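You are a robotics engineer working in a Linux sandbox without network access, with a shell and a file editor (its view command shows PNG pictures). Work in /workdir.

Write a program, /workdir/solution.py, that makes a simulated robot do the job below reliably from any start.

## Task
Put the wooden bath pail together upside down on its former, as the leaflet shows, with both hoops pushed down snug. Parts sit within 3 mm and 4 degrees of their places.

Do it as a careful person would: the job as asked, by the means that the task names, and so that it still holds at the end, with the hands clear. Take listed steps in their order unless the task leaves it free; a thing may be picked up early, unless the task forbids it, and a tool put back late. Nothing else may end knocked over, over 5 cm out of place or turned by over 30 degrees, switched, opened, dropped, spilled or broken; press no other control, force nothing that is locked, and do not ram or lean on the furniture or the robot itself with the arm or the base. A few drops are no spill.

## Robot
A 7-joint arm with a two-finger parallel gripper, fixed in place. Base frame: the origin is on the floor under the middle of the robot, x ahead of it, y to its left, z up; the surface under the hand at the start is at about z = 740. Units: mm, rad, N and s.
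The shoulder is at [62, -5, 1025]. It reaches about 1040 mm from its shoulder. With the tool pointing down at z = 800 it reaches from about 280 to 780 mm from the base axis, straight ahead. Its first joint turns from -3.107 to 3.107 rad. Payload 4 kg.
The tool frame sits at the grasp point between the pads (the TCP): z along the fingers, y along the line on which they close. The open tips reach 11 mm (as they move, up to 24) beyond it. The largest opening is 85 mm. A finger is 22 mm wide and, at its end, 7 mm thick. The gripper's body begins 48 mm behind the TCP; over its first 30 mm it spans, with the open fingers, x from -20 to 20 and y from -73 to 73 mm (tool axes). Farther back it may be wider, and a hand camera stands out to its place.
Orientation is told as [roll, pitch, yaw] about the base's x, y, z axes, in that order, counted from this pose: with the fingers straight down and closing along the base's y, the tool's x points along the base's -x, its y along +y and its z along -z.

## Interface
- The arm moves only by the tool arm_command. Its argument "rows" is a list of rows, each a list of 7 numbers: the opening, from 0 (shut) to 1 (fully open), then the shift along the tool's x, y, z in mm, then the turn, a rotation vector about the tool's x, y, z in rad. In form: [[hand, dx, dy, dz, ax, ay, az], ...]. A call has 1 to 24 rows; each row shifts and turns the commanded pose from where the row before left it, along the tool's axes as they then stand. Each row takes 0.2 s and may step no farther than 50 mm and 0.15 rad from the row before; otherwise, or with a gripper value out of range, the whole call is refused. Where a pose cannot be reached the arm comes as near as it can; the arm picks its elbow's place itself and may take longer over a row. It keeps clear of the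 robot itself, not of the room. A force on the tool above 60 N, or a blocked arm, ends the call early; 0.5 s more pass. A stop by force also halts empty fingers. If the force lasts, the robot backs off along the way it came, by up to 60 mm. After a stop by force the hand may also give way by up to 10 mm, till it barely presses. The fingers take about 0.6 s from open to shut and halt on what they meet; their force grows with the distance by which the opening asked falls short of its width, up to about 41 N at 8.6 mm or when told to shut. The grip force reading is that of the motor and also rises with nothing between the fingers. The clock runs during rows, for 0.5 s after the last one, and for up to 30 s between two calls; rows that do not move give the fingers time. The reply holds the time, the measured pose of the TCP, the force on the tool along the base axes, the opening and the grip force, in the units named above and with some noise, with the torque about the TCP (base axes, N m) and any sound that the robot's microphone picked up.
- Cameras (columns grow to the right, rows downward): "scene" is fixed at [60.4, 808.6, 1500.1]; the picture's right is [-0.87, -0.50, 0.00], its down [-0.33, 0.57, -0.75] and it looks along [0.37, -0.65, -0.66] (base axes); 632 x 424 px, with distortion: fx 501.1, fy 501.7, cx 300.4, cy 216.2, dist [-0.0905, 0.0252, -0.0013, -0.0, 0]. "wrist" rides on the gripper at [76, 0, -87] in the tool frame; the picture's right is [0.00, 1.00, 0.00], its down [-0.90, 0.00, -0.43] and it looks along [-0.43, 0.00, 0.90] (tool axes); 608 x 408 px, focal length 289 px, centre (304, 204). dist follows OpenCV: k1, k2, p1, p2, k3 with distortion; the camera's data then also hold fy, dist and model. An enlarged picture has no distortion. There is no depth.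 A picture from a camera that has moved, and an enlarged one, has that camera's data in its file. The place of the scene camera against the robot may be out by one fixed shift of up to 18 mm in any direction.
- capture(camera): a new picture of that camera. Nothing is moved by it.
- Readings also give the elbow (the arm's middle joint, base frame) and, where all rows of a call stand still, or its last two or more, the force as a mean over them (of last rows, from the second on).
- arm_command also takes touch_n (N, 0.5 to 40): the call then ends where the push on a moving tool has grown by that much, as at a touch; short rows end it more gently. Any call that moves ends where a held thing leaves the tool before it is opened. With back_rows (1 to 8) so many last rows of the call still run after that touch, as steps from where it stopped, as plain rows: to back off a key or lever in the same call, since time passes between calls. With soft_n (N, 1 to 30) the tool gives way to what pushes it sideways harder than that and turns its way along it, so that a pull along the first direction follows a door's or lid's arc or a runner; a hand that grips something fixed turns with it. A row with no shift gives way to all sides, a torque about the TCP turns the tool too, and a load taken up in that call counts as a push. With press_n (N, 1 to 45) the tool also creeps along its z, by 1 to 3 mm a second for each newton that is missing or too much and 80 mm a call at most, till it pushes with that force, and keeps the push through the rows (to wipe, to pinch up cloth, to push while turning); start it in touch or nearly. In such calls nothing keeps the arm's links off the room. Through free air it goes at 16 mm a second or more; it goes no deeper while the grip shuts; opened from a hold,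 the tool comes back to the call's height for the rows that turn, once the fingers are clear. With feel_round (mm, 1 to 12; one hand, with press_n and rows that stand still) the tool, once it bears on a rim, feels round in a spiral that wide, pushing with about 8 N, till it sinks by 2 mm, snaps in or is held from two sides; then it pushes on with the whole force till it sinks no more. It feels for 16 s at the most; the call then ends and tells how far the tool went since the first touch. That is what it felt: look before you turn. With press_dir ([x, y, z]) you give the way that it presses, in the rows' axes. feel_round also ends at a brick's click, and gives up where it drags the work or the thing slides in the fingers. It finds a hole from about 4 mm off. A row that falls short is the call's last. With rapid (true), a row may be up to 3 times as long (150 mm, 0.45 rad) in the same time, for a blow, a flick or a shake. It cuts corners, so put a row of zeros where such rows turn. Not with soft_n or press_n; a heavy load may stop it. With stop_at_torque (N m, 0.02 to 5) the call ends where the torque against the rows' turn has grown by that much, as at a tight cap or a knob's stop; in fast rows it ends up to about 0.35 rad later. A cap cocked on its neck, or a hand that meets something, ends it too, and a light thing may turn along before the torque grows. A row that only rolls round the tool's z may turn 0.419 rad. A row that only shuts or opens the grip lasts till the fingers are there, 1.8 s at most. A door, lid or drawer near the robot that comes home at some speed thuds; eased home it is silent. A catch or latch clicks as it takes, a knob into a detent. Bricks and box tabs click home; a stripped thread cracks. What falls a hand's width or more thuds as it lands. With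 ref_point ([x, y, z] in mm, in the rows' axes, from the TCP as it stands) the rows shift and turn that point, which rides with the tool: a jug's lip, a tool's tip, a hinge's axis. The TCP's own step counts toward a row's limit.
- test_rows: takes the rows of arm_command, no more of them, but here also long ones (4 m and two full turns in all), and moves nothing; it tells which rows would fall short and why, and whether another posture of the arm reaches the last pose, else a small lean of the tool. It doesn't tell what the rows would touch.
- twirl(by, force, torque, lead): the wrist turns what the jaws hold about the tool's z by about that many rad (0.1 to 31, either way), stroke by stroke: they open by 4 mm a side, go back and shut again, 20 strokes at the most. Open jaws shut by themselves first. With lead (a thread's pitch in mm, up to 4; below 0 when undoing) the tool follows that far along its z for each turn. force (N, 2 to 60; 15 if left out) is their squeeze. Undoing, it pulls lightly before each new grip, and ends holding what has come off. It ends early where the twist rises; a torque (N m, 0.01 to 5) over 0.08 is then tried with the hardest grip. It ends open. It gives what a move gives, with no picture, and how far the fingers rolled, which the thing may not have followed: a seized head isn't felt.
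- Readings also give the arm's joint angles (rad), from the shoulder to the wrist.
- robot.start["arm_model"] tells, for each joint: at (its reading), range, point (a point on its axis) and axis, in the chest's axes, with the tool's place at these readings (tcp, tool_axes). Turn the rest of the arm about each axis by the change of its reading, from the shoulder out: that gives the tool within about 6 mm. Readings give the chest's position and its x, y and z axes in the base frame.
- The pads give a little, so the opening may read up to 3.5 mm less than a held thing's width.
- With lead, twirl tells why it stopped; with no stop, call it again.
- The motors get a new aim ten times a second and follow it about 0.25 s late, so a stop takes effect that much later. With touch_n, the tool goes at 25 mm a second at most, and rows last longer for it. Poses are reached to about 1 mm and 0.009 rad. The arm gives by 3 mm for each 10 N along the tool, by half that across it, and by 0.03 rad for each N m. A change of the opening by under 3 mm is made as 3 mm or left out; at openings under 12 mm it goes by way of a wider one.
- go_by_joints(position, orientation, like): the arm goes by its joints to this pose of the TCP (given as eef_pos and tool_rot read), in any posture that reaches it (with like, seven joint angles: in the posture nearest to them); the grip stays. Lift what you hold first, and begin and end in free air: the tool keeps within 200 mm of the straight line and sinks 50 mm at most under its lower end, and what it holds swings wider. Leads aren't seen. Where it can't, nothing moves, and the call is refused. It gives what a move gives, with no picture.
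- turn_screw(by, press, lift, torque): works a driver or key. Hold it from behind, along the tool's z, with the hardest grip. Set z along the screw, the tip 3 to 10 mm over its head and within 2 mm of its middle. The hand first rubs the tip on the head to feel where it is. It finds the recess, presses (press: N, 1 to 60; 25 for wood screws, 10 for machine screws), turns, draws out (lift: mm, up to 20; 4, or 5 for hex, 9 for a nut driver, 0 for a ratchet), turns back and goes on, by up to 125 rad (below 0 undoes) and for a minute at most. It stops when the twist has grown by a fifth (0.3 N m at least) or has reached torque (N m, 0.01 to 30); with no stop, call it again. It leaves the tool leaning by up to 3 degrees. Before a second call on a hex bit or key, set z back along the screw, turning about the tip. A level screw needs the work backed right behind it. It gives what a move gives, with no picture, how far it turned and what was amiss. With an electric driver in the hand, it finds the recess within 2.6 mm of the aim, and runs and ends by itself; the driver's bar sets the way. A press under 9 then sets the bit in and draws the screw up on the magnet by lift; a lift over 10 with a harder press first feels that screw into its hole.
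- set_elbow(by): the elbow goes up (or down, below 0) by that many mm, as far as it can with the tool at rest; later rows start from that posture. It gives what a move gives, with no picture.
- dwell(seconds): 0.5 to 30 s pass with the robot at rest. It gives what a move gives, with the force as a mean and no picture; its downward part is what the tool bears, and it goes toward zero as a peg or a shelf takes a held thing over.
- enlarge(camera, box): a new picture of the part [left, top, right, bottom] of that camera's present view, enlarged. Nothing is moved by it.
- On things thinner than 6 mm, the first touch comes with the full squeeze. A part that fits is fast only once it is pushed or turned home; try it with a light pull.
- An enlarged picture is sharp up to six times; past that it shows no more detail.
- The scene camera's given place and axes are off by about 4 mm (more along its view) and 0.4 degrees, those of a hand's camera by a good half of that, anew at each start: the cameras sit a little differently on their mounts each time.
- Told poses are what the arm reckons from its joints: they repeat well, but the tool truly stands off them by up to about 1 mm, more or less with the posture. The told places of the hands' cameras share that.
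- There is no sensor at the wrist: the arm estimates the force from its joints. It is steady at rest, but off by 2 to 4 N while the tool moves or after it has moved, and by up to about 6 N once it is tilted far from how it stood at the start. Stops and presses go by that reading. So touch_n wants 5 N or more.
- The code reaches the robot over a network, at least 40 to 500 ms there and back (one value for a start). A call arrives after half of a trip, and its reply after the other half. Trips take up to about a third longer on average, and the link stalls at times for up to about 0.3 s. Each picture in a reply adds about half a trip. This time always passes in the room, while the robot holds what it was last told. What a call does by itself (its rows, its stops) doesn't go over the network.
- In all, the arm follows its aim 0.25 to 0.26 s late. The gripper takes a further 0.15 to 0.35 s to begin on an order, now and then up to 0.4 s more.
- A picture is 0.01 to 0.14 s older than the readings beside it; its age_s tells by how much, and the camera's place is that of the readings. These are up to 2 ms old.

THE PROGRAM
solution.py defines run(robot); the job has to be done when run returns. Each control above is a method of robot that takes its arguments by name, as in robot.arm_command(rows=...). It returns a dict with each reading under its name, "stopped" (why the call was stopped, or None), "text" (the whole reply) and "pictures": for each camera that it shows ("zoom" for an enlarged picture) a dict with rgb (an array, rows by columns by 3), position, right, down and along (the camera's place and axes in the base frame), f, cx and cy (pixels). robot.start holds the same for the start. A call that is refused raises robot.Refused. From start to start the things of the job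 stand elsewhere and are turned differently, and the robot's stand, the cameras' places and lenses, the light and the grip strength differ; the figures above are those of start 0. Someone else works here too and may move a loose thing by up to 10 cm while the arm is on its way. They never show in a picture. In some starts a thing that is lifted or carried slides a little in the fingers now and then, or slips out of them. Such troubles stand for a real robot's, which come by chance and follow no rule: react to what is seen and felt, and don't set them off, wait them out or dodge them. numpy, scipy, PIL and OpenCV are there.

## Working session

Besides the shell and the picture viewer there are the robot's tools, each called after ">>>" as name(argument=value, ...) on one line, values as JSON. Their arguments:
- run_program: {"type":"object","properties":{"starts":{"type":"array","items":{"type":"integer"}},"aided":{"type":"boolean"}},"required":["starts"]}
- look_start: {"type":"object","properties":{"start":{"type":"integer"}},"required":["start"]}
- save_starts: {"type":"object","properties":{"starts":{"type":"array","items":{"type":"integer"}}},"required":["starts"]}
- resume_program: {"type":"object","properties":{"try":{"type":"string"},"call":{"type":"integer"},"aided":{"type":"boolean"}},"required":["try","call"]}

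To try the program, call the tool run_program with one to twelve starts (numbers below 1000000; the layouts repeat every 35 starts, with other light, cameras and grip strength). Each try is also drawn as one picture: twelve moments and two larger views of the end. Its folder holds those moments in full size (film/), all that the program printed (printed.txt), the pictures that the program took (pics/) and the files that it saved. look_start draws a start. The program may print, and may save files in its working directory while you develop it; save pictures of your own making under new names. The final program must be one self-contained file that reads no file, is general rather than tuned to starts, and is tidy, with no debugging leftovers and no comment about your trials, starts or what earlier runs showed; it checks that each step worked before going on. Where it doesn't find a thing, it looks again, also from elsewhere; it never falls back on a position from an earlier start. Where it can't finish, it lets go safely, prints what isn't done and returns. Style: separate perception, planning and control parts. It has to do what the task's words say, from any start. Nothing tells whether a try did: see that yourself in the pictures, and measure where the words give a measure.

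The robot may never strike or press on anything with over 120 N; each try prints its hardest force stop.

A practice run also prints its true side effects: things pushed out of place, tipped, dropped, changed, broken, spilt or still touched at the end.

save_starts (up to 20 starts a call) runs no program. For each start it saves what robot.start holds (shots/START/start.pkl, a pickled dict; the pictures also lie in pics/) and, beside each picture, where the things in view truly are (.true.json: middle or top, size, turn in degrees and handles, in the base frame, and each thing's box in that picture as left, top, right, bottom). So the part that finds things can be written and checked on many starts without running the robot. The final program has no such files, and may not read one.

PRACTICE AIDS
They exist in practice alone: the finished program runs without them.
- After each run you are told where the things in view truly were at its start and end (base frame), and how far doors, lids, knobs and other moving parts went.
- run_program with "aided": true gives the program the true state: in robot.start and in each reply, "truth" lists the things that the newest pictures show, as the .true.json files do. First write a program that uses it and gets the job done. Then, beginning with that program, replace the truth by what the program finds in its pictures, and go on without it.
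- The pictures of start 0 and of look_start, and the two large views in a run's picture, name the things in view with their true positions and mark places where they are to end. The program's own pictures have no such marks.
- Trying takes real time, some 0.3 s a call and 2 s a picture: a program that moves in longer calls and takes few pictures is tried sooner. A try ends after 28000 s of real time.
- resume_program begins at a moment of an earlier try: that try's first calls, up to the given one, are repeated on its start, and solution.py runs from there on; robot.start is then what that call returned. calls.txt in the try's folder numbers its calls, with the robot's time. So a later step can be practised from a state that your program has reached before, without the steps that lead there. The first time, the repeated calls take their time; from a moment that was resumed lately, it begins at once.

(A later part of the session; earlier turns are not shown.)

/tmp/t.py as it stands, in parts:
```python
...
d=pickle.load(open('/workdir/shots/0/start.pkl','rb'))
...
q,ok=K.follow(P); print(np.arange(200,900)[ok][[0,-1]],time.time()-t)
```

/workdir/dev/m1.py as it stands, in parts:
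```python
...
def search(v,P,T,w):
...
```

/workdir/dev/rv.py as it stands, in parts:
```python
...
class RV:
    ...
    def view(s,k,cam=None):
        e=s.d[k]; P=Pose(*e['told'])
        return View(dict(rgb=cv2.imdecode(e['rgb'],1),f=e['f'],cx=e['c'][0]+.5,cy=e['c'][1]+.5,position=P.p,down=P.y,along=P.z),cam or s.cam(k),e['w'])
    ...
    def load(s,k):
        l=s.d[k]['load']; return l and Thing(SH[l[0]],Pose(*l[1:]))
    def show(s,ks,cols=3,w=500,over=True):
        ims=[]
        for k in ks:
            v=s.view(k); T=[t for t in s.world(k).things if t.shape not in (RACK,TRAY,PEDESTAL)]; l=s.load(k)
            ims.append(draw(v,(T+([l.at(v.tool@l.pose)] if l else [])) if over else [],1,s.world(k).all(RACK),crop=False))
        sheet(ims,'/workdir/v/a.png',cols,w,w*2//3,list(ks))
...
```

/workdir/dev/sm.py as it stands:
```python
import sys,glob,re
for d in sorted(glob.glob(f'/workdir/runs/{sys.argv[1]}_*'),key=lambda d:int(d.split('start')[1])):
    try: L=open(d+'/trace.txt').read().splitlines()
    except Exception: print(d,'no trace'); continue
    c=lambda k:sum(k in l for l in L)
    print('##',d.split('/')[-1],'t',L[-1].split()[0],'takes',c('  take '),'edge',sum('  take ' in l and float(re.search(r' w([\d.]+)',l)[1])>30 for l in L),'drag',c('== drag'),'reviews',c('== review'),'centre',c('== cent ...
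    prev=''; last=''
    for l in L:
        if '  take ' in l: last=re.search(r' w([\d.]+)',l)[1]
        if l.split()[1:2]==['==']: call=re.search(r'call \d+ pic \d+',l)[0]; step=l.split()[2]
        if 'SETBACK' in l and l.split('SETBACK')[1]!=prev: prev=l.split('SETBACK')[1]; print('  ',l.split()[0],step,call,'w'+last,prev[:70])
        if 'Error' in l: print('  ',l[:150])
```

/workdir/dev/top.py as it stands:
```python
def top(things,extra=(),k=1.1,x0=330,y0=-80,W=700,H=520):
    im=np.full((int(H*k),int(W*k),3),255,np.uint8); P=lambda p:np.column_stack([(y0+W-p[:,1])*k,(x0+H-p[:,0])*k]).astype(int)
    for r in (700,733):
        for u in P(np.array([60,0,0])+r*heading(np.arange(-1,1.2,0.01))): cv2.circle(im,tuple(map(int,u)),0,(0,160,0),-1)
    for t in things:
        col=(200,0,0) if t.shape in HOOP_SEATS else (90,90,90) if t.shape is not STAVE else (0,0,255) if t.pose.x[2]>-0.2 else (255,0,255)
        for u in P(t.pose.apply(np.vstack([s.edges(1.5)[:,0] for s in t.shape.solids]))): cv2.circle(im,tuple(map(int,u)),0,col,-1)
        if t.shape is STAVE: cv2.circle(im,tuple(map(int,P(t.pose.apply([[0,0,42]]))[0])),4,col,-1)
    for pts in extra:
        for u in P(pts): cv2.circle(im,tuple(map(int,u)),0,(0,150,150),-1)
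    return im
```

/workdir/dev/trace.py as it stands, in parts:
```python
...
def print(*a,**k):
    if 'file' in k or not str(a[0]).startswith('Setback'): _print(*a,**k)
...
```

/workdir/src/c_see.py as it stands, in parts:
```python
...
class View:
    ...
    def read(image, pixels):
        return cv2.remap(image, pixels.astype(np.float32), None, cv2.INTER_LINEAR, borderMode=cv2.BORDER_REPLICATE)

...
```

>>> run_program(starts=[0,1,2,3,4,5,6,8,9,10], aided=true)

```text
start 0: the program ran to its end; ended at 752 s after 381 calls; force stops 0; side effects: none; picture: runs/021_start0/film.png
truly, at the start (base frame, mm): pail former middle [470.0, 60.0, 789.0], turned -96.0 degrees; pail bottom middle [429.0, -194.0, 791.0], turned -91.0 degrees; pail stave middle [371.0, 489.0, 796.0], turned -173.0 degrees; pail stave middle [378.0, 426.0, 796.0], turned -173.0 degrees; pail stave middle [386.0, 364.0, 796.0], turned -173.0 degrees; pail stave middle [393.0, 301.0, 796.0], turned -173.0 degrees; pail stave middle [401.0, 239.0, 796.0], turned -173.0 degrees; pail stave middle [430.0, 496.0, 796.0], turned -173.0 degrees; pail stave middle [438.0, 434.0, 796.0], turned -173.0 degrees; pail stave middle [490.0, 470.0, 752.0], turned 112.0 degrees; pail stave middle [453.0, 308.0, 796.0], turned -173.0 degrees; pail stave middle [460.0, 246.0, 796.0], turned -173.0 degrees; thin copper hoop middle [591.0, 348.0, 752.0], turned -83.0 degrees; broad copper hoop middle [609.0, -287.0, 756.0], turned -158.0 degrees; stave rack middle [521.0, 380.0, 758.0], turned -83.0 degrees
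truly, at the end (base frame, mm): pail former middle [470.0, 60.0, 789.0], turned -96.0 degrees; pail bottom middle [470.0, 60.0, 843.0], turned -88.0 degrees; pail stave middle [395.0, 37.0, 808.0], turned -163.0 degrees; pail stave middle [425.0, 124.0, 808.0], turned 125.0 degrees; pail stave middle [517.0, 123.0, 808.0], turned 53.0 degrees; pail stave middle [545.0, 84.0, 808.0], turned 17.0 degrees; pail stave middle [516.0, -4.0, 808.0], turned -55.0 degrees; pail stave middle [396.0, 85.0, 808.0], turned 161.0 degrees; pail stave middle [471.0, 139.0, 808.0], turned 90.0 degrees; pail stave middle [424.0, -3.0, 808.0], turned -127.0 degrees; pail stave middle [545.0, 35.0, 808.0], turned -18.0 degrees; pail stave middle [470.0, -18.0, 808.0], turned -90.0 degrees; thin copper hoop middle [470.0, 60.0, 781.0], turned -63.0 degrees; broad copper hoop middle [470.0, 60.0, 830.0], turned 173.0 degrees; hoop board middle [513.0, -240.0, 763.0], turned -91.0 degrees; stave rack middle [521.0, 380.0, 758.0], turned -83.0 degrees
The pail is together.
t 752 calls 381 pics 101 cpu 20

start 1: the program ran to its end; ended at 1058 s after 525 calls; force stops 0; side effects: none; picture: runs/021_start1/film.png
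truly, at the start (base frame, mm): pail former middle [509.0, 164.0, 789.0], turned -91.0 degrees; pail bottom middle [462.0, -75.0, 791.0], turned -98.0 degrees; pail stave middle [369.0, 586.0, 796.0], turned 180.0 degrees; pail stave middle [516.0, 563.0, 752.0], turned -178.0 degrees; pail stave middle [369.0, 460.0, 796.0], turned 180.0 degrees; pail stave middle [369.0, 397.0, 796.0], turned 180.0 degrees; pail stave middle [369.0, 334.0, 796.0], turned 180.0 degrees; pail stave middle [429.0, 586.0, 796.0], turned 180.0 degrees; pail stave middle [429.0, 523.0, 796.0], turned 180.0 degrees; pail stave middle [429.0, 460.0, 796.0], turned 180.0 degrees; pail stave middle [429.0, 397.0, 796.0], turned 180.0 degrees; pail stave middle [429.0, 334.0, 796.0], turned 180.0 degrees; thin copper hoop middle [571.0, 420.0, 752.0], turned -90.0 degrees; broad copper hoop middle [657.0, -215.0, 756.0], turned 27.0 degrees; stave rack middle [505.0, 460.0, 758.0], turned -90.0 degrees
truly, at the end (base frame, mm): pail former middle [509.0, 164.0, 789.0], turned -91.0 degrees; pail bottom middle [509.0, 164.0, 843.0], turned -95.0 degrees; pail stave middle [463.0, 100.0, 808.0], turned -126.0 degrees; pail stave middle [463.0, 228.0, 808.0], turned 125.0 degrees; pail stave middle [584.0, 188.0, 808.0], turned 18.0 degrees; pail stave middle [434.0, 139.0, 808.0], turned -162.0 degrees; pail stave middle [555.0, 100.0, 808.0], turned -54.0 degrees; pail stave middle [509.0, 243.0, 808.0], turned 90.0 degrees; pail stave middle [555.0, 227.0, 808.0], turned 54.0 degrees; pail stave middle [584.0, 139.0, 808.0], turned -18.0 degrees; pail stave middle [434.0, 188.0, 808.0], turned 162.0 degrees; pail stave middle [509.0, 85.0, 808.0], turned -90.0 degrees; thin copper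 hoop middle [509.0, 164.0, 785.0], turned -80.0 degrees; broad copper hoop middle [503.0, 164.0, 852.0], turned 6.0 degrees
Not done: the staves and what comes after.
t 1058 calls 525 pics 154 cpu 50

start 2: the program ran to its end; ended at 1438 s after 830 calls; force stops 0; side effects: pail bottom on the floor; picture: runs/021_start2/film.png
truly, at the start (base frame, mm): pail former middle [469.0, 17.0, 789.0], turned -96.0 degrees; pail bottom middle [481.0, -232.0, 791.0], turned -87.0 degrees; pail stave middle [412.0, 444.0, 796.0], turned -176.0 degrees; pail stave middle [416.0, 381.0, 796.0], turned -176.0 degrees; pail stave middle [420.0, 318.0, 796.0], turned -176.0 degrees; pail stave middle [424.0, 255.0, 796.0], turned -176.0 degrees; pail stave middle [428.0, 193.0, 796.0], turned -176.0 degrees; pail stave middle [472.0, 448.0, 796.0], turned -176.0 degrees; pail stave middle [476.0, 385.0, 796.0], turned -176.0 degrees; pail stave middle [552.0, 416.0, 752.0], turned 31.0 degrees; pail stave middle [484.0, 259.0, 796.0], turned -176.0 degrees; pail stave middle [488.0, 196.0, 796.0], turned -176.0 degrees; thin copper hoop middle [624.0, 291.0, 752.0], turned -86.0 degrees; broad copper hoop middle [667.0, -328.0, 756.0], turned 142.0 degrees; stave rack middle [556.0, 327.0, 758.0], turned -86.0 degrees
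truly, at the end (base frame, mm): pail former middle [469.0, 17.0, 789.0], turned -96.0 degrees; pail bottom middle [375.0, 120.0, 5.0], turned -113.0 degrees; pail stave middle [412.0, 444.0, 796.0], turned -176.0 degrees; pail stave middle [416.0, 381.0, 796.0], turned -176.0 degrees; pail stave middle [420.0, 318.0, 796.0], turned -176.0 degrees; pail stave middle [424.0, 255.0, 796.0], turned -176.0 degrees; pail stave middle [428.0, 193.0, 796.0], turned -176.0 degrees; pail stave middle [472.0, 448.0, 796.0], turned -176.0 degrees; pail stave middle [476.0, 385.0, 796.0], turned -176.0 degrees; pail stave middle [552.0, 416.0, 752.0], turned 31.0 degrees; pail stave middle [484.0, 259.0, 796.0], turned -176.0 degrees; pail stave middle [488.0, 196.0, 796.0], turned -176.0 degrees; thin copper hoop middle [624.0, 291.0, 752.0], turned -86.0 degrees; broad copper hoop middle [667.0, -328.0, 756.0], turned 142.0 degrees; stave rack middle [556.0, 327.0, 758.0], turned -86.0 degrees
Not done: finding the parts and what comes after.
t 1438 calls 830 pics 383 cpu 91

start 3: the program ran to its end; ended at 729 s after 428 calls; force stops 0; side effects: none; picture: runs/021_start3/film.png
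truly, at the start (base frame, mm): pail former middle [552.0, 113.0, 789.0], turned 82.0 degrees; pail bottom middle [472.0, -145.0, 791.0], turned -89.0 degrees; pail stave middle [419.0, 536.0, 796.0], turned 180.0 degrees; pail stave middle [419.0, 473.0, 796.0], turned 180.0 degrees; pail stave middle [419.0, 410.0, 796.0], turned 180.0 degrees; pail stave middle [419.0, 347.0, 796.0], turned 180.0 degrees; pail stave middle [419.0, 284.0, 796.0], turned 180.0 degrees; pail stave middle [561.0, 562.0, 752.0], turned -39.0 degrees; pail stave middle [479.0, 473.0, 796.0], turned 180.0 degrees; pail stave middle [556.0, 484.0, 758.0], turned -103.0 degrees; pail stave middle [479.0, 347.0, 796.0], turned 180.0 degrees; pail stave middle [479.0, 284.0, 796.0], turned 180.0 degrees; thin copper hoop middle [621.0, 370.0, 752.0], turned -90.0 degrees; broad copper hoop middle [657.0, -160.0, 756.0], turned 7.0 degrees; hoop board middle [558.0, -189.0, 763.0], turned -89.0 degrees
truly, at the end (base frame, mm): pail former middle [552.0, 113.0, 789.0], turned 82.0 degrees; pail bottom middle [552.0, 113.0, 843.0], turned -69.0 degrees; pail stave middle [478.0, 139.0, 808.0], turned 161.0 degrees; pail stave middle [507.0, 178.0, 808.0], turned 125.0 degrees; pail stave middle [600.0, 175.0, 808.0], turned 53.0 degrees; pail stave middle [627.0, 135.0, 808.0], turned 17.0 degrees; pail stave middle [597.0, 48.0, 808.0], turned -55.0 degrees; pail stave middle [504.0, 50.0, 808.0], turned -127.0 degrees; pail stave middle [554.0, 191.0, 808.0], turned 89.0 degrees; pail stave middle [477.0, 90.0, 808.0], turned -163.0 degrees; pail stave middle [626.0, 87.0, 808.0], turned -19.0 degrees; pail stave middle [550.0, 34.0, 808.0], turned -91.0 degrees; thin copper hoop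 middle [552.0, 113.0, 781.0], turned -41.0 degrees; broad copper hoop middle [552.0, 113.0, 831.0], turned 45.0 degrees; hoop board middle [558.0, -189.0, 763.0], turned -89.0 degrees; stave rack middle [555.0, 410.0, 758.0], turned -90.0 degrees
The pail is together.
t 729 calls 428 pics 113 cpu 25

start 4: the program ran to its end; ended at 130 s after 128 calls; force stops 0; side effects: none; picture: runs/021_start4/film.png
truly, at the start (base frame, mm): pail former middle [614.0, 114.0, 789.0], turned -97.0 degrees; pail bottom middle [531.0, -140.0, 791.0], turned -90.0 degrees; pail stave middle [473.0, 550.0, 796.0], turned 178.0 degrees; pail stave middle [471.0, 487.0, 796.0], turned 178.0 degrees; pail stave middle [469.0, 424.0, 796.0], turned 178.0 degrees; pail stave middle [467.0, 361.0, 796.0], turned 178.0 degrees; pail stave middle [465.0, 298.0, 796.0], turned 178.0 degrees; pail stave middle [532.0, 548.0, 796.0], turned 178.0 degrees; pail stave middle [606.0, 517.0, 752.0], turned -110.0 degrees; pail stave middle [529.0, 422.0, 796.0], turned 178.0 degrees; pail stave middle [527.0, 359.0, 796.0], turned 178.0 degrees; pail stave middle [525.0, 297.0, 796.0], turned 178.0 degrees; thin copper hoop middle [670.0, 378.0, 752.0], turned -92.0 degrees; broad copper hoop middle [718.0, -207.0, 756.0], turned 126.0 degrees; hoop board middle [615.0, -185.0, 763.0], turned -90.0 degrees
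truly, at the end (base frame, mm): pail former middle [614.0, 114.0, 789.0], turned -97.0 degrees; pail bottom middle [531.0, -140.0, 791.0], turned -90.0 degrees; pail stave middle [473.0, 550.0, 796.0], turned 178.0 degrees; pail stave middle [471.0, 487.0, 796.0], turned 178.0 degrees; pail stave middle [469.0, 424.0, 796.0], turned 178.0 degrees; pail stave middle [467.0, 361.0, 796.0], turned 178.0 degrees; pail stave middle [465.0, 298.0, 796.0], turned 178.0 degrees; pail stave middle [532.0, 548.0, 796.0], turned 178.0 degrees; pail stave middle [606.0, 517.0, 752.0], turned -110.0 degrees; pail stave middle [529.0, 422.0, 796.0], turned 178.0 degrees; pail stave middle [527.0, 359.0, 796.0], turned 178.0 degrees; pail stave middle [525.0, 297.0, 796.0], turned 178.0 degrees; thin copper hoop middle [670.0, 378.0, 752.0], turned -92.0 degrees; broad copper hoop middle [718.0, -207.0, 756.0], turned 126.0 degrees
Not done: finding the parts and what comes after.
t 130 calls 128 pics 2 cpu 2

start 5: the program ran to its end; ended at 894 s after 531 calls; force stops 0; side effects: none; picture: runs/021_start5/film.png
truly, at the start (base frame, mm): pail former middle [566.0, -4.0, 789.0], turned -91.0 degrees; pail bottom middle [485.0, -218.0, 791.0], turned -91.0 degrees; pail stave middle [419.0, 436.0, 796.0], turned -180.0 degrees; pail stave middle [419.0, 373.0, 796.0], turned -180.0 degrees; pail stave middle [419.0, 310.0, 796.0], turned -180.0 degrees; pail stave middle [419.0, 247.0, 796.0], turned -180.0 degrees; pail stave middle [419.0, 184.0, 796.0], turned -180.0 degrees; pail stave middle [564.0, 434.0, 762.0], turned 114.0 degrees; pail stave middle [479.0, 373.0, 796.0], turned -180.0 degrees; pail stave middle [479.0, 310.0, 796.0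], turned -180.0 degrees; pail stave middle [544.0, 402.0, 752.0], turned -119.0 degrees; pail stave middle [582.0, 187.0, 763.0], turned -112.0 degrees; thin copper hoop middle [621.0, 270.0, 752.0], turned -90.0 degrees; broad copper hoop middle [662.0, -364.0, 756.0], turned 16.0 degrees; hoop board middle [570.0, -265.0, 763.0], turned -91.0 degrees
truly, at the end (base frame, mm): pail former middle [566.0, -4.0, 789.0], turned -91.0 degrees; pail bottom middle [565.0, -5.0, 843.0], turned -91.0 degrees; pail stave middle [567.0, 75.0, 808.0], turned 90.0 degrees; pail stave middle [613.0, 60.0, 808.0], turned 53.0 degrees; pail stave middle [641.0, 20.0, 808.0], turned 18.0 degrees; pail stave middle [613.0, -68.0, 808.0], turned -54.0 degrees; pail stave middle [566.0, -84.0, 808.0], turned -90.0 degrees; pail stave middle [491.0, -30.0, 808.0], turned -161.0 degrees; pail stave middle [520.0, 60.0, 808.0], turned 125.0 degrees; pail stave middle [641.0, -28.0, 808.0], turned -18.0 degrees; pail stave middle [545.0, 410.0, 752.0], turned -121.0 degrees; pail stave middle [490.0, 20.0, 808.0], turned 162.0 degrees; thin copper hoop middle [625.0, 271.0, 752.0], turned -91.0 degrees; broad copper hoop middle [662.0, -364.0, 756.0], turned 16.0 degrees; hoop board middle [570.0, -265.0, 763.0], turned -91.0 degrees
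Not done: finding the parts and what comes after.
t 894 calls 525 pics 167 cpu 40

start 6: the program ran to its end; ended at 699 s after 398 calls; force stops 0; side effects: none; picture: runs/021_start6/film.png
truly, at the start (base frame, mm): pail former middle [623.0, 7.0, 789.0], turned -89.0 degrees; pail bottom middle [566.0, -212.0, 791.0], turned -90.0 degrees; pail stave middle [525.0, 439.0, 796.0], turned 177.0 degrees; pail stave middle [521.0, 376.0, 796.0], turned 177.0 degrees; pail stave middle [518.0, 313.0, 796.0], turned 177.0 degrees; pail stave middle [514.0, 250.0, 796.0], turned 177.0 degrees; pail stave middle [510.0, 187.0, 796.0], turned 177.0 degrees; pail stave middle [585.0, 435.0, 796.0], turned 177.0 degrees; pail stave middle [658.0, 394.0, 752.0], turned 38.0 degrees; pail stave middle [578.0, 309.0, 796.0], turned 177.0 degrees; pail stave middle [574.0, 246.0, 796.0], turned 177.0 degrees; pail stave middle [570.0, 184.0, 796.0], turned 177.0 degrees; thin copper hoop middle [717.0, 261.0, 752.0], turned -93.0 degrees; broad copper hoop middle [730.0, -336.0, 756.0], turned -168.0 degrees
truly, at the end (base frame, mm): pail former middle [623.0, 7.0, 789.0], turned -89.0 degrees; pail bottom middle [623.0, 7.0, 843.0], turned -91.0 degrees; pail stave middle [548.0, -18.0, 808.0], turned -162.0 degrees; pail stave middle [577.0, 70.0, 808.0], turned 126.0 degrees; pail stave middle [623.0, 86.0, 808.0], turned 90.0 degrees; pail stave middle [698.0, 31.0, 809.0], turned 18.0 degrees; pail stave middle [670.0, -57.0, 808.0], turned -54.0 degrees; pail stave middle [548.0, 31.0, 808.0], turned 163.0 degrees; pail stave middle [577.0, -57.0, 808.0], turned -126.0 degrees; pail stave middle [670.0, 70.0, 808.0], turned 54.0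 degrees; pail stave middle [698.0, -18.0, 808.0], turned -18.0 degrees; pail stave middle [623.0, -72.0, 808.0], turned -90.0 degrees; thin copper hoop middle [623.0, 7.0, 784.0], turned -174.0 degrees; broad copper hoop middle [623.0, 7.0, 832.0], turned 144.0 degrees; hoop board middle [651.0, -257.0, 763.0], turned -90.0 degrees; stave rack middle [654.0, 305.0, 758.0], turned -93.0 degrees
The pail is together.
t 699 calls 398 pics 105 cpu 20

start 8: the program ran to its end; ended at 647 s after 347 calls; force stops 0; side effects: none; picture: runs/021_start8/film.png
truly, at the start (base frame, mm): pail former middle [535.0, 98.0, 789.0], turned -2.0 degrees; pail bottom middle [470.0, -120.0, 791.0], turned -90.0 degrees; pail stave middle [417.0, 539.0, 796.0], turned -177.0 degrees; pail stave middle [421.0, 476.0, 796.0], turned -177.0 degrees; pail stave middle [425.0, 413.0, 796.0], turned -177.0 degrees; pail stave middle [429.0, 350.0, 796.0], turned -177.0 degrees; pail stave middle [432.0, 287.0, 796.0], turned -177.0 degrees; pail stave middle [477.0, 543.0, 796.0], turned -177.0 degrees; pail stave middle [481.0, 480.0, 796.0], turned -177.0 degrees; pail stave middle [547.0, 521.0, 752.0], turned -11.0 degrees; pail stave middle [489.0, 354.0, 796.0], turned -177.0 degrees; pail stave middle [492.0, 291.0, 796.0], turned -177.0 degrees; thin copper hoop middle [629.0, 385.0, 752.0], turned -87.0 degrees; broad copper hoop middle [650.0, -257.0, 756.0], turned 119.0 degrees; stave rack middle [561.0, 421.0, 758.0], turned -87.0 degrees
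truly, at the end (base frame, mm): pail former middle [535.0, 98.0, 789.0], turned -2.0 degrees; pail bottom middle [534.0, 98.0, 843.0], turned -59.0 degrees; pail stave middle [459.0, 124.0, 808.0], turned 162.0 degrees; pail stave middle [535.0, 178.0, 808.0], turned 91.0 degrees; pail stave middle [610.0, 122.0, 808.0], turned 18.0 degrees; pail stave middle [610.0, 74.0, 808.0], turned -18.0 degrees; pail stave middle [581.0, 33.0, 808.0], turned -53.0 degrees; pail stave middle [488.0, 163.0, 808.0], turned 126.0 degrees; pail stave middle [581.0, 162.0, 808.0], turned 53.0 degrees; pail stave middle [459.0, 74.0, 808.0], turned -161.0 degrees; pail stave middle [488.0, 34.0, 808.0], turned -126.0 degrees; pail stave middle [535.0, 18.0, 808.0], turned -91.0 degrees; thin copper hoop middle [629.0, 385.0, 752.0], turned -87.0 degrees; broad copper hoop middle [650.0, -257.0, 756.0], turned 119.0 degrees
Not done: the staves and what comes after.
t 647 calls 347 pics 89 cpu 40

start 9: the program ran to its end; ended at 907 s after 494 calls; force stops 0; side effects: none; picture: runs/021_start9/film.png
truly, at the start (base frame, mm): pail former middle [460.0, -41.0, 789.0], turned 101.0 degrees; pail bottom middle [434.0, -299.0, 791.0], turned -88.0 degrees; pail stave middle [347.0, 391.0, 796.0], turned -176.0 degrees; pail stave middle [506.0, 310.0, 760.0], turned 154.0 degrees; pail stave middle [358.0, 228.0, 796.0], turned -178.0 degrees; pail stave middle [500.0, 405.0, 752.0], turned 114.0 degrees; pail stave middle [365.0, 140.0, 796.0], turned -176.0 degrees; pail stave middle [407.0, 395.0, 796.0], turned -176.0 degrees; pail stave middle [412.0, 333.0, 796.0], turned -176.0 degrees; pail stave middle [416.0, 270.0, 796.0], turned -176.0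 degrees; pail stave middle [479.0, 203.0, 752.0], turned -94.0 degrees; pail stave middle [425.0, 144.0, 796.0], turned -176.0 degrees; thin copper hoop middle [606.0, 259.0, 752.0], turned 8.0 degrees; broad copper hoop middle [584.0, -316.0, 756.0], turned -103.0 degrees; hoop board middle [520.0, -341.0, 763.0], turned -88.0 degrees
truly, at the end (base frame, mm): pail former middle [460.0, -41.0, 789.0], turned 101.0 degrees; pail bottom middle [460.0, -41.0, 843.0], turned -69.0 degrees; pail stave middle [414.0, 23.0, 808.0], turned 126.0 degrees; pail stave middle [385.0, -65.0, 808.0], turned -162.0 degrees; pail stave middle [535.0, -65.0, 808.0], turned -18.0 degrees; pail stave middle [413.0, -104.0, 808.0], turned -126.0 degrees; pail stave middle [506.0, -105.0, 808.0], turned -54.0 degrees; pail stave middle [460.0, 38.0, 808.0], turned 90.0 degrees; pail stave middle [506.0, 23.0, 808.0], turned 54.0 degrees; pail stave middle [535.0, -16.0, 808.0], turned 18.0 degrees; pail stave middle [385.0, -16.0, 808.0], turned 162.0 degrees; pail stave middle [460.0, -120.0, 808.0], turned -90.0 degrees; thin copper hoop middle [460.0, -41.0, 784.0], turned 146.0 degrees; broad copper hoop middle [460.0, -41.0, 832.0], turned -133.0 degrees; hoop board middle [520.0, -341.0, 763.0], turned -88.0 degrees; stave rack middle [492.0, 275.0, 758.0], turned -86.0 degrees
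The pail is together.
t 907 calls 494 pics 142 cpu 28

start 10: the program ran to its end; ended at 846 s after 487 calls; force stops 0; side effects: none; picture: runs/021_start10/film.png
truly, at the start (base frame, mm): pail former middle [606.0, -49.0, 789.0], turned -93.0 degrees; pail bottom middle [536.0, -319.0, 791.0], turned -89.0 degrees; pail stave middle [471.0, 415.0, 796.0], turned 178.0 degrees; pail stave middle [468.0, 352.0, 796.0], turned 178.0 degrees; pail stave middle [466.0, 289.0, 796.0], turned 178.0 degrees; pail stave middle [463.0, 226.0, 796.0], turned 178.0 degrees; pail stave middle [650.0, 165.0, 753.0], turned -179.0 degrees; pail stave middle [531.0, 412.0, 796.0], turned 178.0 degrees; pail stave middle [528.0, 349.0, 796.0], turned 178.0 degrees; pail stave middle [526.0, 286.0, 796.0], turned 178.0 degrees; pail stave middle [523.0, 223.0, 796.0], turned 178.0 degrees; pail stave middle [610.0, 105.0, 754.0], turned -124.0 degrees; thin copper hoop middle [682.0, 342.0, 752.0], turned 170.0 degrees; broad copper hoop middle [725.0, -391.0, 756.0], turned -166.0 degrees; stave rack middle [602.0, 283.0, 758.0], turned -92.0 degrees
truly, at the end (base frame, mm): pail former middle [606.0, -49.0, 789.0], turned -93.0 degrees; pail bottom middle [606.0, -49.0, 843.0], turned -70.0 degrees; pail stave middle [531.0, -24.0, 808.0], turned 162.0 degrees; pail stave middle [606.0, 30.0, 808.0], turned 90.0 degrees; pail stave middle [681.0, -24.0, 808.0], turned 18.0 degrees; pail stave middle [653.0, -112.0, 808.0], turned -54.0 degrees; pail stave middle [560.0, -113.0, 808.0], turned -126.0 degrees; pail stave middle [560.0, 15.0, 808.0], turned 126.0 degrees; pail stave middle [652.0, 15.0, 808.0], turned 54.0 degrees; pail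 stave middle [681.0, -73.0, 808.0], turned -18.0 degrees; pail stave middle [607.0, -127.0, 808.0], turned -90.0 degrees; pail stave middle [531.0, -73.0, 808.0], turned -162.0 degrees; thin copper hoop middle [606.0, -49.0, 782.0], turned 123.0 degrees; broad copper hoop middle [606.0, -49.0, 831.0], turned 144.0 degrees; hoop board middle [621.0, -362.0, 763.0], turned -89.0 degrees; stave rack middle [602.0, 283.0, 758.0], turned -92.0 degrees
The pail is together.
t 846 calls 487 pics 130 cpu 35
```

```bash
cd /workdir && python3 dev/sm.py 021 | cut -c1-130 | awk '/^##/{n=0} {if(n++<9)print}'; echo; head -14 runs/021_start4/trace.txt | cut -c1-200; echo; grep -n -B16 -m1 SETBACK runs/021_start2/trace.txt | cut -c1-190
```

```text
## 021_start0 t 749 takes 14 edge 1 drag 0 reviews 4 centre 1 joints 0
## 021_start1 t 1055 takes 16 edge 2 drag 0 reviews 6 centre 2 joints 0
   701 locate call 341 pic 95 w3.5  the jaws missed the thin hoop
   1001 locate call 483 pic 148 w3.5  the broad hoop is not round the staves
   1003 move_stave call 496 pic 154 w3.5  there is no way to take a stave
## 021_start2 t 1435 takes 1 edge 0 drag 0 reviews 30 centre 0 joints 0
   144 overview call 66 pic 26 w10.0  the bottom is not found
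   1176 overview call 655 pic 304 w10.0  there is no way to take the bottom
## 021_start3 t 727 takes 15 edge 2 drag 1 reviews 7 centre 1 joints 0
## 021_start4 t 129 takes 0 edge 0 drag 0 reviews 0 centre 0 joints 0
   21 overview call 0 pic 0 w  fell short
## 021_start5 t 891 takes 14 edge 3 drag 0 reviews 35 centre 1 joints 0
   253 move_stave call 143 pic 41 w9.3  the stave slipped out of the fingers
   567 move_stave call 332 pic 92 w9.3  there is no way to take a stave
   720 review call 418 pic 128 w9.3  refused
   786 move_stave call 460 pic 140 w9.3  there is no way to take a stave
## 021_start6 t 697 takes 14 edge 1 drag 0 reviews 4 centre 2 joints 0
## 021_start8 t 644 takes 12 edge 1 drag 0 reviews 4 centre 2 joints 0
   588 move_stave call 316 pic 89 w9.3  there is no way to take a stave
## 021_start9 t 905 takes 17 edge 3 drag 0 reviews 8 centre 1 joints 0
   796 locate call 423 pic 123 w3.5  the jaws missed the broad hoop
## 021_start10 t 843 takes 18 edge 5 drag 0 reviews 10 centre 2 joints 0
   516 move_stave call 299 pic 81 w51.3  the stave slipped out of the fingers

0 == survey call 0 pic 0 cpu0
0 == overview call 0 pic 0 cpu0
0    set_elbow [2.3, -0.71, 1.53, 1.68, 0.72, 1.51, 2.32] -> [2.813, -0.258, 2.67, 1.665, 0.122, 1.246, 2.971]
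10    set_elbow [2.75, -0.46, 2.35, 1.28, 0.75, 1.53, -0.85] -> [2.848, -0.428, 2.541, 1.279, 0.661, 1.48, -0.787]
15    set_elbow [2.42, -0.42, 2.42, 1.2, 0.47, 1.53, -1.52] -> [2.588, -0.38, 2.709, 1.192, 0.349, 1.501, -1.426]
21   SETBACK fell short
21 == recover call 10 pic 2 cpu0
22 == survey call 11 pic 2 cpu0
22 == overview call 11 pic 2 cpu0
22    set_elbow [3.06, -0.37, 1.57, 1.0, 1.23, 2.06, -2.48] -> [3.065, -0.326, 1.667, 0.995, 1.154, 2.005, -2.454]
27   SETBACK fell short
27 == recover call 14 pic 2 cpu1
28 == survey call 15 pic 2 cpu1
28 == overview call 15 pic 2 cpu1

26-60   put bottom[ 480.  -233.1  786.5] t0.3 s0.92 |e[-1.  -1.1  0.5] t0 y-87
27-60   put pedestal[ 480.  -233.1  786.5] t0.0 s0.00
28-64   confirm bottom[ 479.5 -233.8  786.4] t0.3 s0.92 |e[-1.5 -1.8  0.4] t0 y-87 d [-0.5 -0.8 -0.2]
29-64   take open52 w10.0 cost0.2 z [ 63.  76. -16.] at [-49.5 -59.    4.6]
30-69   ease True [0.1 0.3 0.2] F [ 2.2  1.9 -0.5]
31-78   holding 9.9 9.9
32-78 == lay_bottom call 42 pic 16 cpu8
33-81   inhand bottom[460.8  -8.4 891.5] t0.8 s0.75 |e[-1.1 -7.5 -0.5] t1 y-67 d [ 2.   0.1 -2.8] [0.5 0.  0.9]
34-81   former d[0.  0.3] s0.44
35-98   inhand bottom[437.1  30.  892.4] t5.6 s0.45 |e[ 66.6 -17.8  -0.6] t1 y84 d [15.2  0.3 -5.3] [ 4.4 15.3  3. ]
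36-98   former d[-0.3  0.7] s0.68
37-102   ease True [-0.7 -0.  -0.4] F [2.  1.  2.7]
38-102   put bottom[453.   42.5 838.6] t0.5 s0.45 |e[ 83.   -5.5 -54.4] t1 y84
39-106 == locate call 60 pic 23 cpu9
40-119 == overview call 66 pic 26 cpu9
41-131   put bottom[519.1 571.9 802.1] t55.5 s0.30 |e[144.1 456.1 799.9] t0 y-113
42:144   SETBACK the bottom is not found
```

```bash
cd /workdir && python3 - <<'EOF'
import pickle,glob,numpy as np
for s in range(35):
    st=pickle.load(open(f'/workdir/shots/{s}/start.pkl','rb')); q=np.array(st['joint angles'])
    if abs(q[2])>0.7 or q[1]<0: print(s,q.round(2),st['eef_pos'])
exec(open('/workdir/dev/rv.py').read().split("if __name__")[0])
r=RV('021_start2')
for k in range(15,24):
    e=r.d[k]; v=r.view(k); print(k,v.tool.p.round(),v.tool.z.round(2),np.round(e['q'],1),[(x['centre'],x['yaw']) for x in e['truth'] if 'bottom' in x['name']])
r.show(range(16,25),3,420)
EOF
```

```text
2 [-0.39  0.38 -0.93  1.66  0.32  1.26  2.54] [441.4, 110.8, 1014.9]
4 [ 2.3  -0.71  1.53  1.68  0.72  1.51  2.32] [458.4, 39.9, 1023.8]
8 [-0.37  0.41 -1.12  1.45  0.37  1.51  2.4 ] [434.6, 149.5, 1085.9]
10 [-0.84  0.72 -1.64  1.51  0.72  1.66  2.4 ] [460.0, 2.6, 1069.1]
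12 [-0.73  0.41 -1.26  1.58  0.4   1.44  2.57] [435.2, 56.9, 1063.7]
14 [ 0.32  0.42  0.81  1.53 -0.31  1.32 -2.61] [495.5, -100.5, 1019.0]
16 [ 2.13 -0.75  1.37  1.68  0.74  1.62  2.37] [439.2, -11.3, 1048.4]
24 [-0.38  0.42 -1.07  1.56  0.37  1.38  2.41] [437.6, 141.4, 1045.7]
34 [-0.53  0.4  -1.04  1.49  0.35  1.45  2.62] [462.9, 70.5, 1068.2]
15 [ 407. -321.  905.] [ 0.63  0.76 -0.16] [-1.4  1.1 -0.2  1.3 -0.9  1.7  1. ] [([481.0, -232.0, 791.0], -87.0)]
16 [434. -77. 896.] [ 0.34  0.94 -0.  ] [-1.1  1.2 -0.3  1.8 -0.8  1.5  1.2] [([462.0, -1.0, 897.0], -67.0)]
17 [434. -77. 896.] [ 0.34  0.94 -0.  ] [-1.1  1.2 -0.3  1.8 -0.8  1.5  1.2] [([462.0, -1.0, 897.0], -67.0)]
18 [ 328. -221.  950.] [ 0.64  0.77 -0.  ] [-1.5  1.  -0.2  1.8 -0.8  1.7  1.2] [([380.0, -158.0, 949.0], -87.0)]
19 [258. 196. 949.] [ 0.64 -0.77  0.01] [ 1.3  1.  -0.3  1.9  0.8  2.   1.5] [([222.0, 152.0, 949.0], 82.0)]
20 [210. 113. 949.] [ 0.87 -0.5   0.  ] [ 1.7  1.  -0.3  2.3  0.7  1.6  1.2] [([191.0, 60.0, 949.0], 102.0)]
21 [404.  92. 897.] [ 0.67 -0.75 -0.01] [ 1.1  1.1 -0.   2.1  1.1  1.6  1.5] [([370.0, 48.0, 898.0], 84.0)]
22 [405.  93. 897.] [ 0.67 -0.75 -0.  ] [ 1.1  1.1 -0.   2.1  1.1  1.6  1.5] [([370.0, 48.0, 898.0], 84.0)]
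23 [ 447.  101. 1026.] [-0.05 -0.27 -0.96] [ 0.4  0.4 -0.1  1.5  0.3  1.4  2.1] [([375.0, 120.0, 5.0], -113.0)]
```

View /workdir/v/a.png

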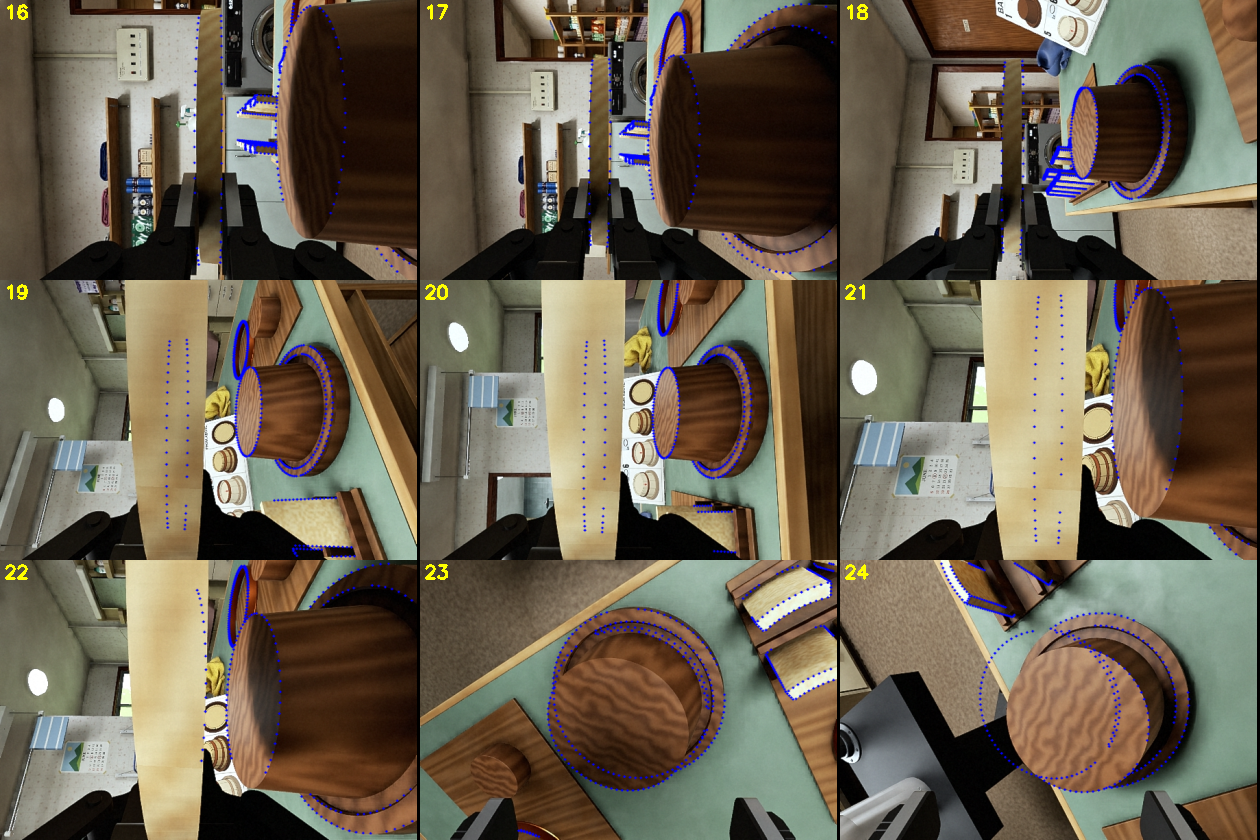

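```bash
cd /workdir && sed -n '/call 33[0-9] /,$p' runs/021_start1/trace.txt | grep -v "ease True" | cut -c1-150 | sed -n '1,14p;/lay_hoop/,+7p' | head -42; grep -A22 "call 483" runs/021_start1/trace.txt | cut -c1-150 | head -12; echo; grep -A16 look_ring runs/021_start8/trace.txt | cut -c1-150
```

```text
657 == search_staves call 333 pic 91 cpu24
657 == overview call 333 pic 91 cpu24
674   found stave[508.9  82.4 807.3] t0.9 s0.55 r80.3 y-91 |e[-0.1 -0.6 -0.7] t1 y-91
674 == take_round call 341 pic 95 cpu27
674 == locate call 341 pic 95 cpu27
686   put thin hoop[572.6 419.1 745.9] t0.4 s0.77 |e[ 1.6 -0.9 -0.1] t0 y-90
690   confirm thin hoop[573.  418.8 745.8] t0.4 s0.77 |e[ 2.  -1.2 -0.2] t0 y-90 d [ 0.4 -0.3 -0.1]
690   take open22 w3.5 cost0.1 z [  -1.   -9. -100.] at [ -0.  -87.   26.9]
701   SETBACK the jaws missed the thin hoop
701 == recover call 354 pic 99 cpu27
703 == take_round call 355 pic 99 cpu27
703 == locate call 355 pic 99 cpu27
716   put thin hoop[552.7 510.5 745.5] t0.2 s0.78 |e[ 1.7 -1.5 -0.5] t0 y-90
728   put thin hoop[551.1 512.3 745.6] t2.9 s0.63 |e[-0.   0.6 -0.5] t0 y-90
742 == lay_hoop call 373 pic 106 cpu29
745   inhand thin hoop[508.4 163.  900.6] t2.0 s0.77 |e[ 0.6  1.1 -0.4] t2 y-40 d [1.5 0.1 2.4] [ 0.7 -1.6  0. ]
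745   former d[2.3 1.1] s0.50
763   inhand thin hoop[507.1 160.9 899.7] t0.3 s0.68 |e[ 1.1 -0.1  1.7] t2 y-80 d [0.4 0.3 0.2] [ 0.1 -0.1 -0. ]
763   former d[0.8 1.2] s0.28
781   inhand thin hoop[506.9 160.8 897.6] t0.9 s0.65 |e[0.9 0.7 0.6] t3 y-70 d [0.2 0.2 2.4] [0.8 0.7 0. ]
781   former d[0.6 1.9] s0.27
802   put thin hoop[507.2 162.4 777.5] t0.0 s0.00 |e[-102.8  -62.6 -258.5] t3 y-130
920 == lay_hoop call 456 pic 137 cpu33
924   inhand broad hoop[509.9 162.8 888.9] t15.5 s0.38 |e[  3.5  -0.9 -12.5] t0 y7 d [ 1.  -0.3 14.5] [ -0.5 -15.1  -0. ]
924   former d[ 0.8 -0.5] s0.56
930   put broad hoop[509.5 163.  821.5] t0.0 s0.00 |e[  0.5   0.  -79.5] t0 y7
934 == push_hoop call 464 pic 139 cpu33
934 == gauge call 464 pic 139 cpu33
948   former d[-0.3 -0.1] s0.42
952    set_elbow [0.98, 0.1, 0.79, 1.75, -0.13, 1.18, -2.77] -> [0.983, 0.099, 0.791, 1.749, -0.127, 1.178, -2.772]
974 == locate call 483 pic 148 cpu36
987   put broad hoop[509.7 171.  731. ] t1.7 s0.81 |e[   6.6    6.7 -111. ] t17 y6
1001   put broad hoop[509.  175.1 748. ] t8.0 s0.79 |e[  4.9  10.3 -94.1] t17 y6
1001   SETBACK the broad hoop is not round the staves
1001 == recover call 495 pic 154 cpu38
1003 == move_stave call 496 pic 154 cpu38
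1003   SETBACK there is no way to take a stave
1003 == recover call 496 pic 154 cpu38
1005 == move_stave call 497 pic 154 cpu38
1005   SETBACK there is no way to take a stave
1005 == recover call 497 pic 154 cpu39
1007 == move_stave call 498 pic 154 cpu39

555 == look_ring_over call 300 pic 81 cpu14
555 == review call 300 pic 81 cpu14
572   put stave[535.2  17.4 808. ] t0.7 s0.81 r80.9 y-90 |e[ 0.2 -0.6  0. ] t0 y-91
572   put stave[581.   33.6 807.8] t0.5 s0.73 r80.2 y-52 |e[ 0.   0.6 -0.2] t0 y-53
572   put stave[608.9  73.9 807.8] t0.3 s0.75 r79.2 y-18 |e[-1.1 -0.1 -0.2] t0 y-18
572   put stave[579.6 162.8 807.8] t0.1 s0.64 r79.3 y54 |e[-1.4  0.8 -0.2] t0 y53
572   put stave[534.6 178.4 807.8] t0.9 s0.80 r80.1 y90 |e[-0.4  0.4 -0.2] t0 y91
572   put stave[488.3 162.6 807.9] t0.2 s0.80 r78.6 y126 |e[ 0.3 -0.4 -0.1] t0 y126
572   put stave[458.5 123.7 808.1] t0.3 s0.79 r79.3 y162 |e[-0.5 -0.3  0.1] t0 y162
572   put stave[457.4  73.1 808. ] t1.5 s0.77 r80.2 y-161 |e[-1.6 -0.9  0. ] t0 y-161
572   put stave[488.4  33.8 807.8] t0.7 s0.75 r78.7 y-125 |e[ 0.4 -0.2 -0.2] t0 y-126
572 == search_staves call 308 pic 85 cpu16
572 == overview call 308 pic 85 cpu16
588   found stave[866.7 335.6 773.3] t68.0 s0.49 y-156 up |e[256.7 213.6 -34.7] t0 y18
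588 == move_stave call 316 pic 89 cpu18
588   SETBACK there is no way to take a stave
588 == recover call 316 pic 89 cpu19
```

```bash
cd /workdir && cat > dev/st.py <<'EOF'
import sys,glob,re,numpy as np
np.set_printoptions(suppress=True,precision=2,linewidth=160)
def vec(s): return np.array([float(x) for x in re.findall(r'-?\d+\.?\d*',s)])
for d in sorted(glob.glob(f'/workdir/runs/{sys.argv[1]}_*'),key=lambda d:int(d.split('start')[1])):
    L=open(d+'/trace.txt').read().splitlines()
    F=[(np.linalg.norm(vec(re.search(r'd\[(.*?)\]',l)[1])),float(re.search(r's([\d.]+)$',l)[1])) for l in L if '  former d' in l]
    print(d.split('start')[1],'former',' '.join(f'{a:.1f}/{b*100:.0f}' for a,b in F[:18]))
    H=[(l.split()[2][:2],float(re.search(r' s([\d.]+)',l)[1]),np.linalg.norm(vec(re.search(r'\|e\[(.*?)\]',l)[1]))) for l in L if 'inhand' in l and '|e' in l]
    print('   inhand',' '.join(f'{n if n!="st" else ""}{e:.1f}/{s*100:.0f}' for n,s,e in H[:20]))
EOF
python3 dev/st.py 021; python3 dev/rv.py 021_start1 "[106,107,137,138,139,140]" 3 420
```

```text
0 former 0.4/53 1.1/74 0.4/72 0.2/81 0.2/58 0.3/74 0.2/74 0.2/79 0.3/79 0.3/75 0.4/60 0.6/58 0.4/65 0.0/70 0.3/56 0.3/66 0.0/70
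   inhand bo4.8/76 1.5/86 0.6/85 1.1/83 1.3/72 1.3/89 1.6/68 1.3/76 0.7/81 1.3/85 1.5/81 0.8/88 th6.1/71 br0.3/77
1 former 1.4/59 2.1/64 1.3/61 1.0/69 1.0/48 2.3/68 2.6/69 2.3/68 0.7/74 0.6/75 0.4/66 0.3/70 2.5/50 1.4/28 2.0/27 1.5/36 0.9/43 0.9/56
   inhand bo1.3/74 2.3/85 1.4/80 1.5/86 1.5/76 1.3/90 1.5/58 1.6/64 2.9/83 3.4/87 0.4/80 1.2/83 1.6/85 1.7/81 th1.3/77 th2.0/68 th1.3/65 br13.0/38
2 former 0.3/44 0.8/68
   inhand bo7.6/75 bo68.9/45
3 former 0.6/60 0.6/64 1.2/66 0.4/75 0.6/49 0.9/75 1.0/70 0.2/76 0.3/73 0.3/74 0.8/73 1.1/49 0.5/59 0.4/60 1.0/68 0.8/55 0.6/59
   inhand bo4.2/72 0.5/82 1.8/83 0.9/81 2.7/66 0.8/85 1.2/63 1.3/76 2.0/78 3.4/74 0.9/86 1.8/84 0.9/79 th0.5/79 br0.7/81
4 former 
   inhand 
5 former 0.3/69 0.2/70 0.3/69 0.3/68 0.2/61 0.1/56 0.4/68 0.4/71 0.1/69 0.3/68
   inhand bo3.4/84 1.3/87 2.1/91 0.6/84 0.9/78 0.6/71 0.7/86 1.0/87 1.9/86 1.8/89 1.3/76 2.0/82 1.4/88 0.8/90 1.4/81
6 former 0.1/63 0.2/63 0.3/64 0.0/77 0.1/56 0.2/77 0.3/73 0.1/75 0.2/77 0.0/72 0.4/77 0.3/78 0.3/65 0.1/68 0.1/51 0.1/62 0.3/64
   inhand bo4.1/78 1.5/84 1.2/80 0.9/77 1.6/67 0.6/86 0.5/64 1.1/79 0.8/85 0.5/86 1.1/76 0.8/87 th1.2/60 br1.4/61
8 former 1.0/61 1.1/69 0.9/62 0.4/79 0.7/59 0.3/76 0.2/77 0.8/76 0.4/80 0.6/83 0.4/80 0.4/73
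   inhand bo1.5/83 1.2/80 1.8/86 1.1/86 0.7/79 8.3/79 1.2/75 1.2/80 1.2/72 1.0/76 0.8/83 0.8/91 0.6/87 0.7/88 1.3/79
9 former 0.1/57 0.1/63 0.2/60 0.4/80 0.4/50 0.1/67 0.1/72 0.4/80 0.1/79 0.2/73 0.3/38 0.2/39 0.3/40 0.2/38 0.7/71 0.3/59 0.2/59 0.3/73
   inhand bo3.5/74 0.7/80 0.7/82 0.2/83 1.6/80 0.8/89 1.2/75 0.8/68 0.8/82 1.2/82 0.9/78 1.0/90 1.8/82 1.5/81 0.7/80 1.2/75 th1.0/76 th0.9/68 br0.2/71
10 former 0.5/66 0.8/71 0.4/74 0.3/68 0.4/62 0.1/64 0.4/71 0.2/76 0.2/75 0.4/72 0.2/69 0.3/65 0.0/67 0.1/66 0.3/58 0.3/66 0.2/63
   inhand bo3.3/83 1.4/83 1.7/85 0.7/87 0.8/77 2.1/87 0.6/84 0.9/82 0.9/87 0.8/85 1.4/85 0.8/89 0.7/86 1.4/86 2.0/89 th0.4/75 br1.0/69
```

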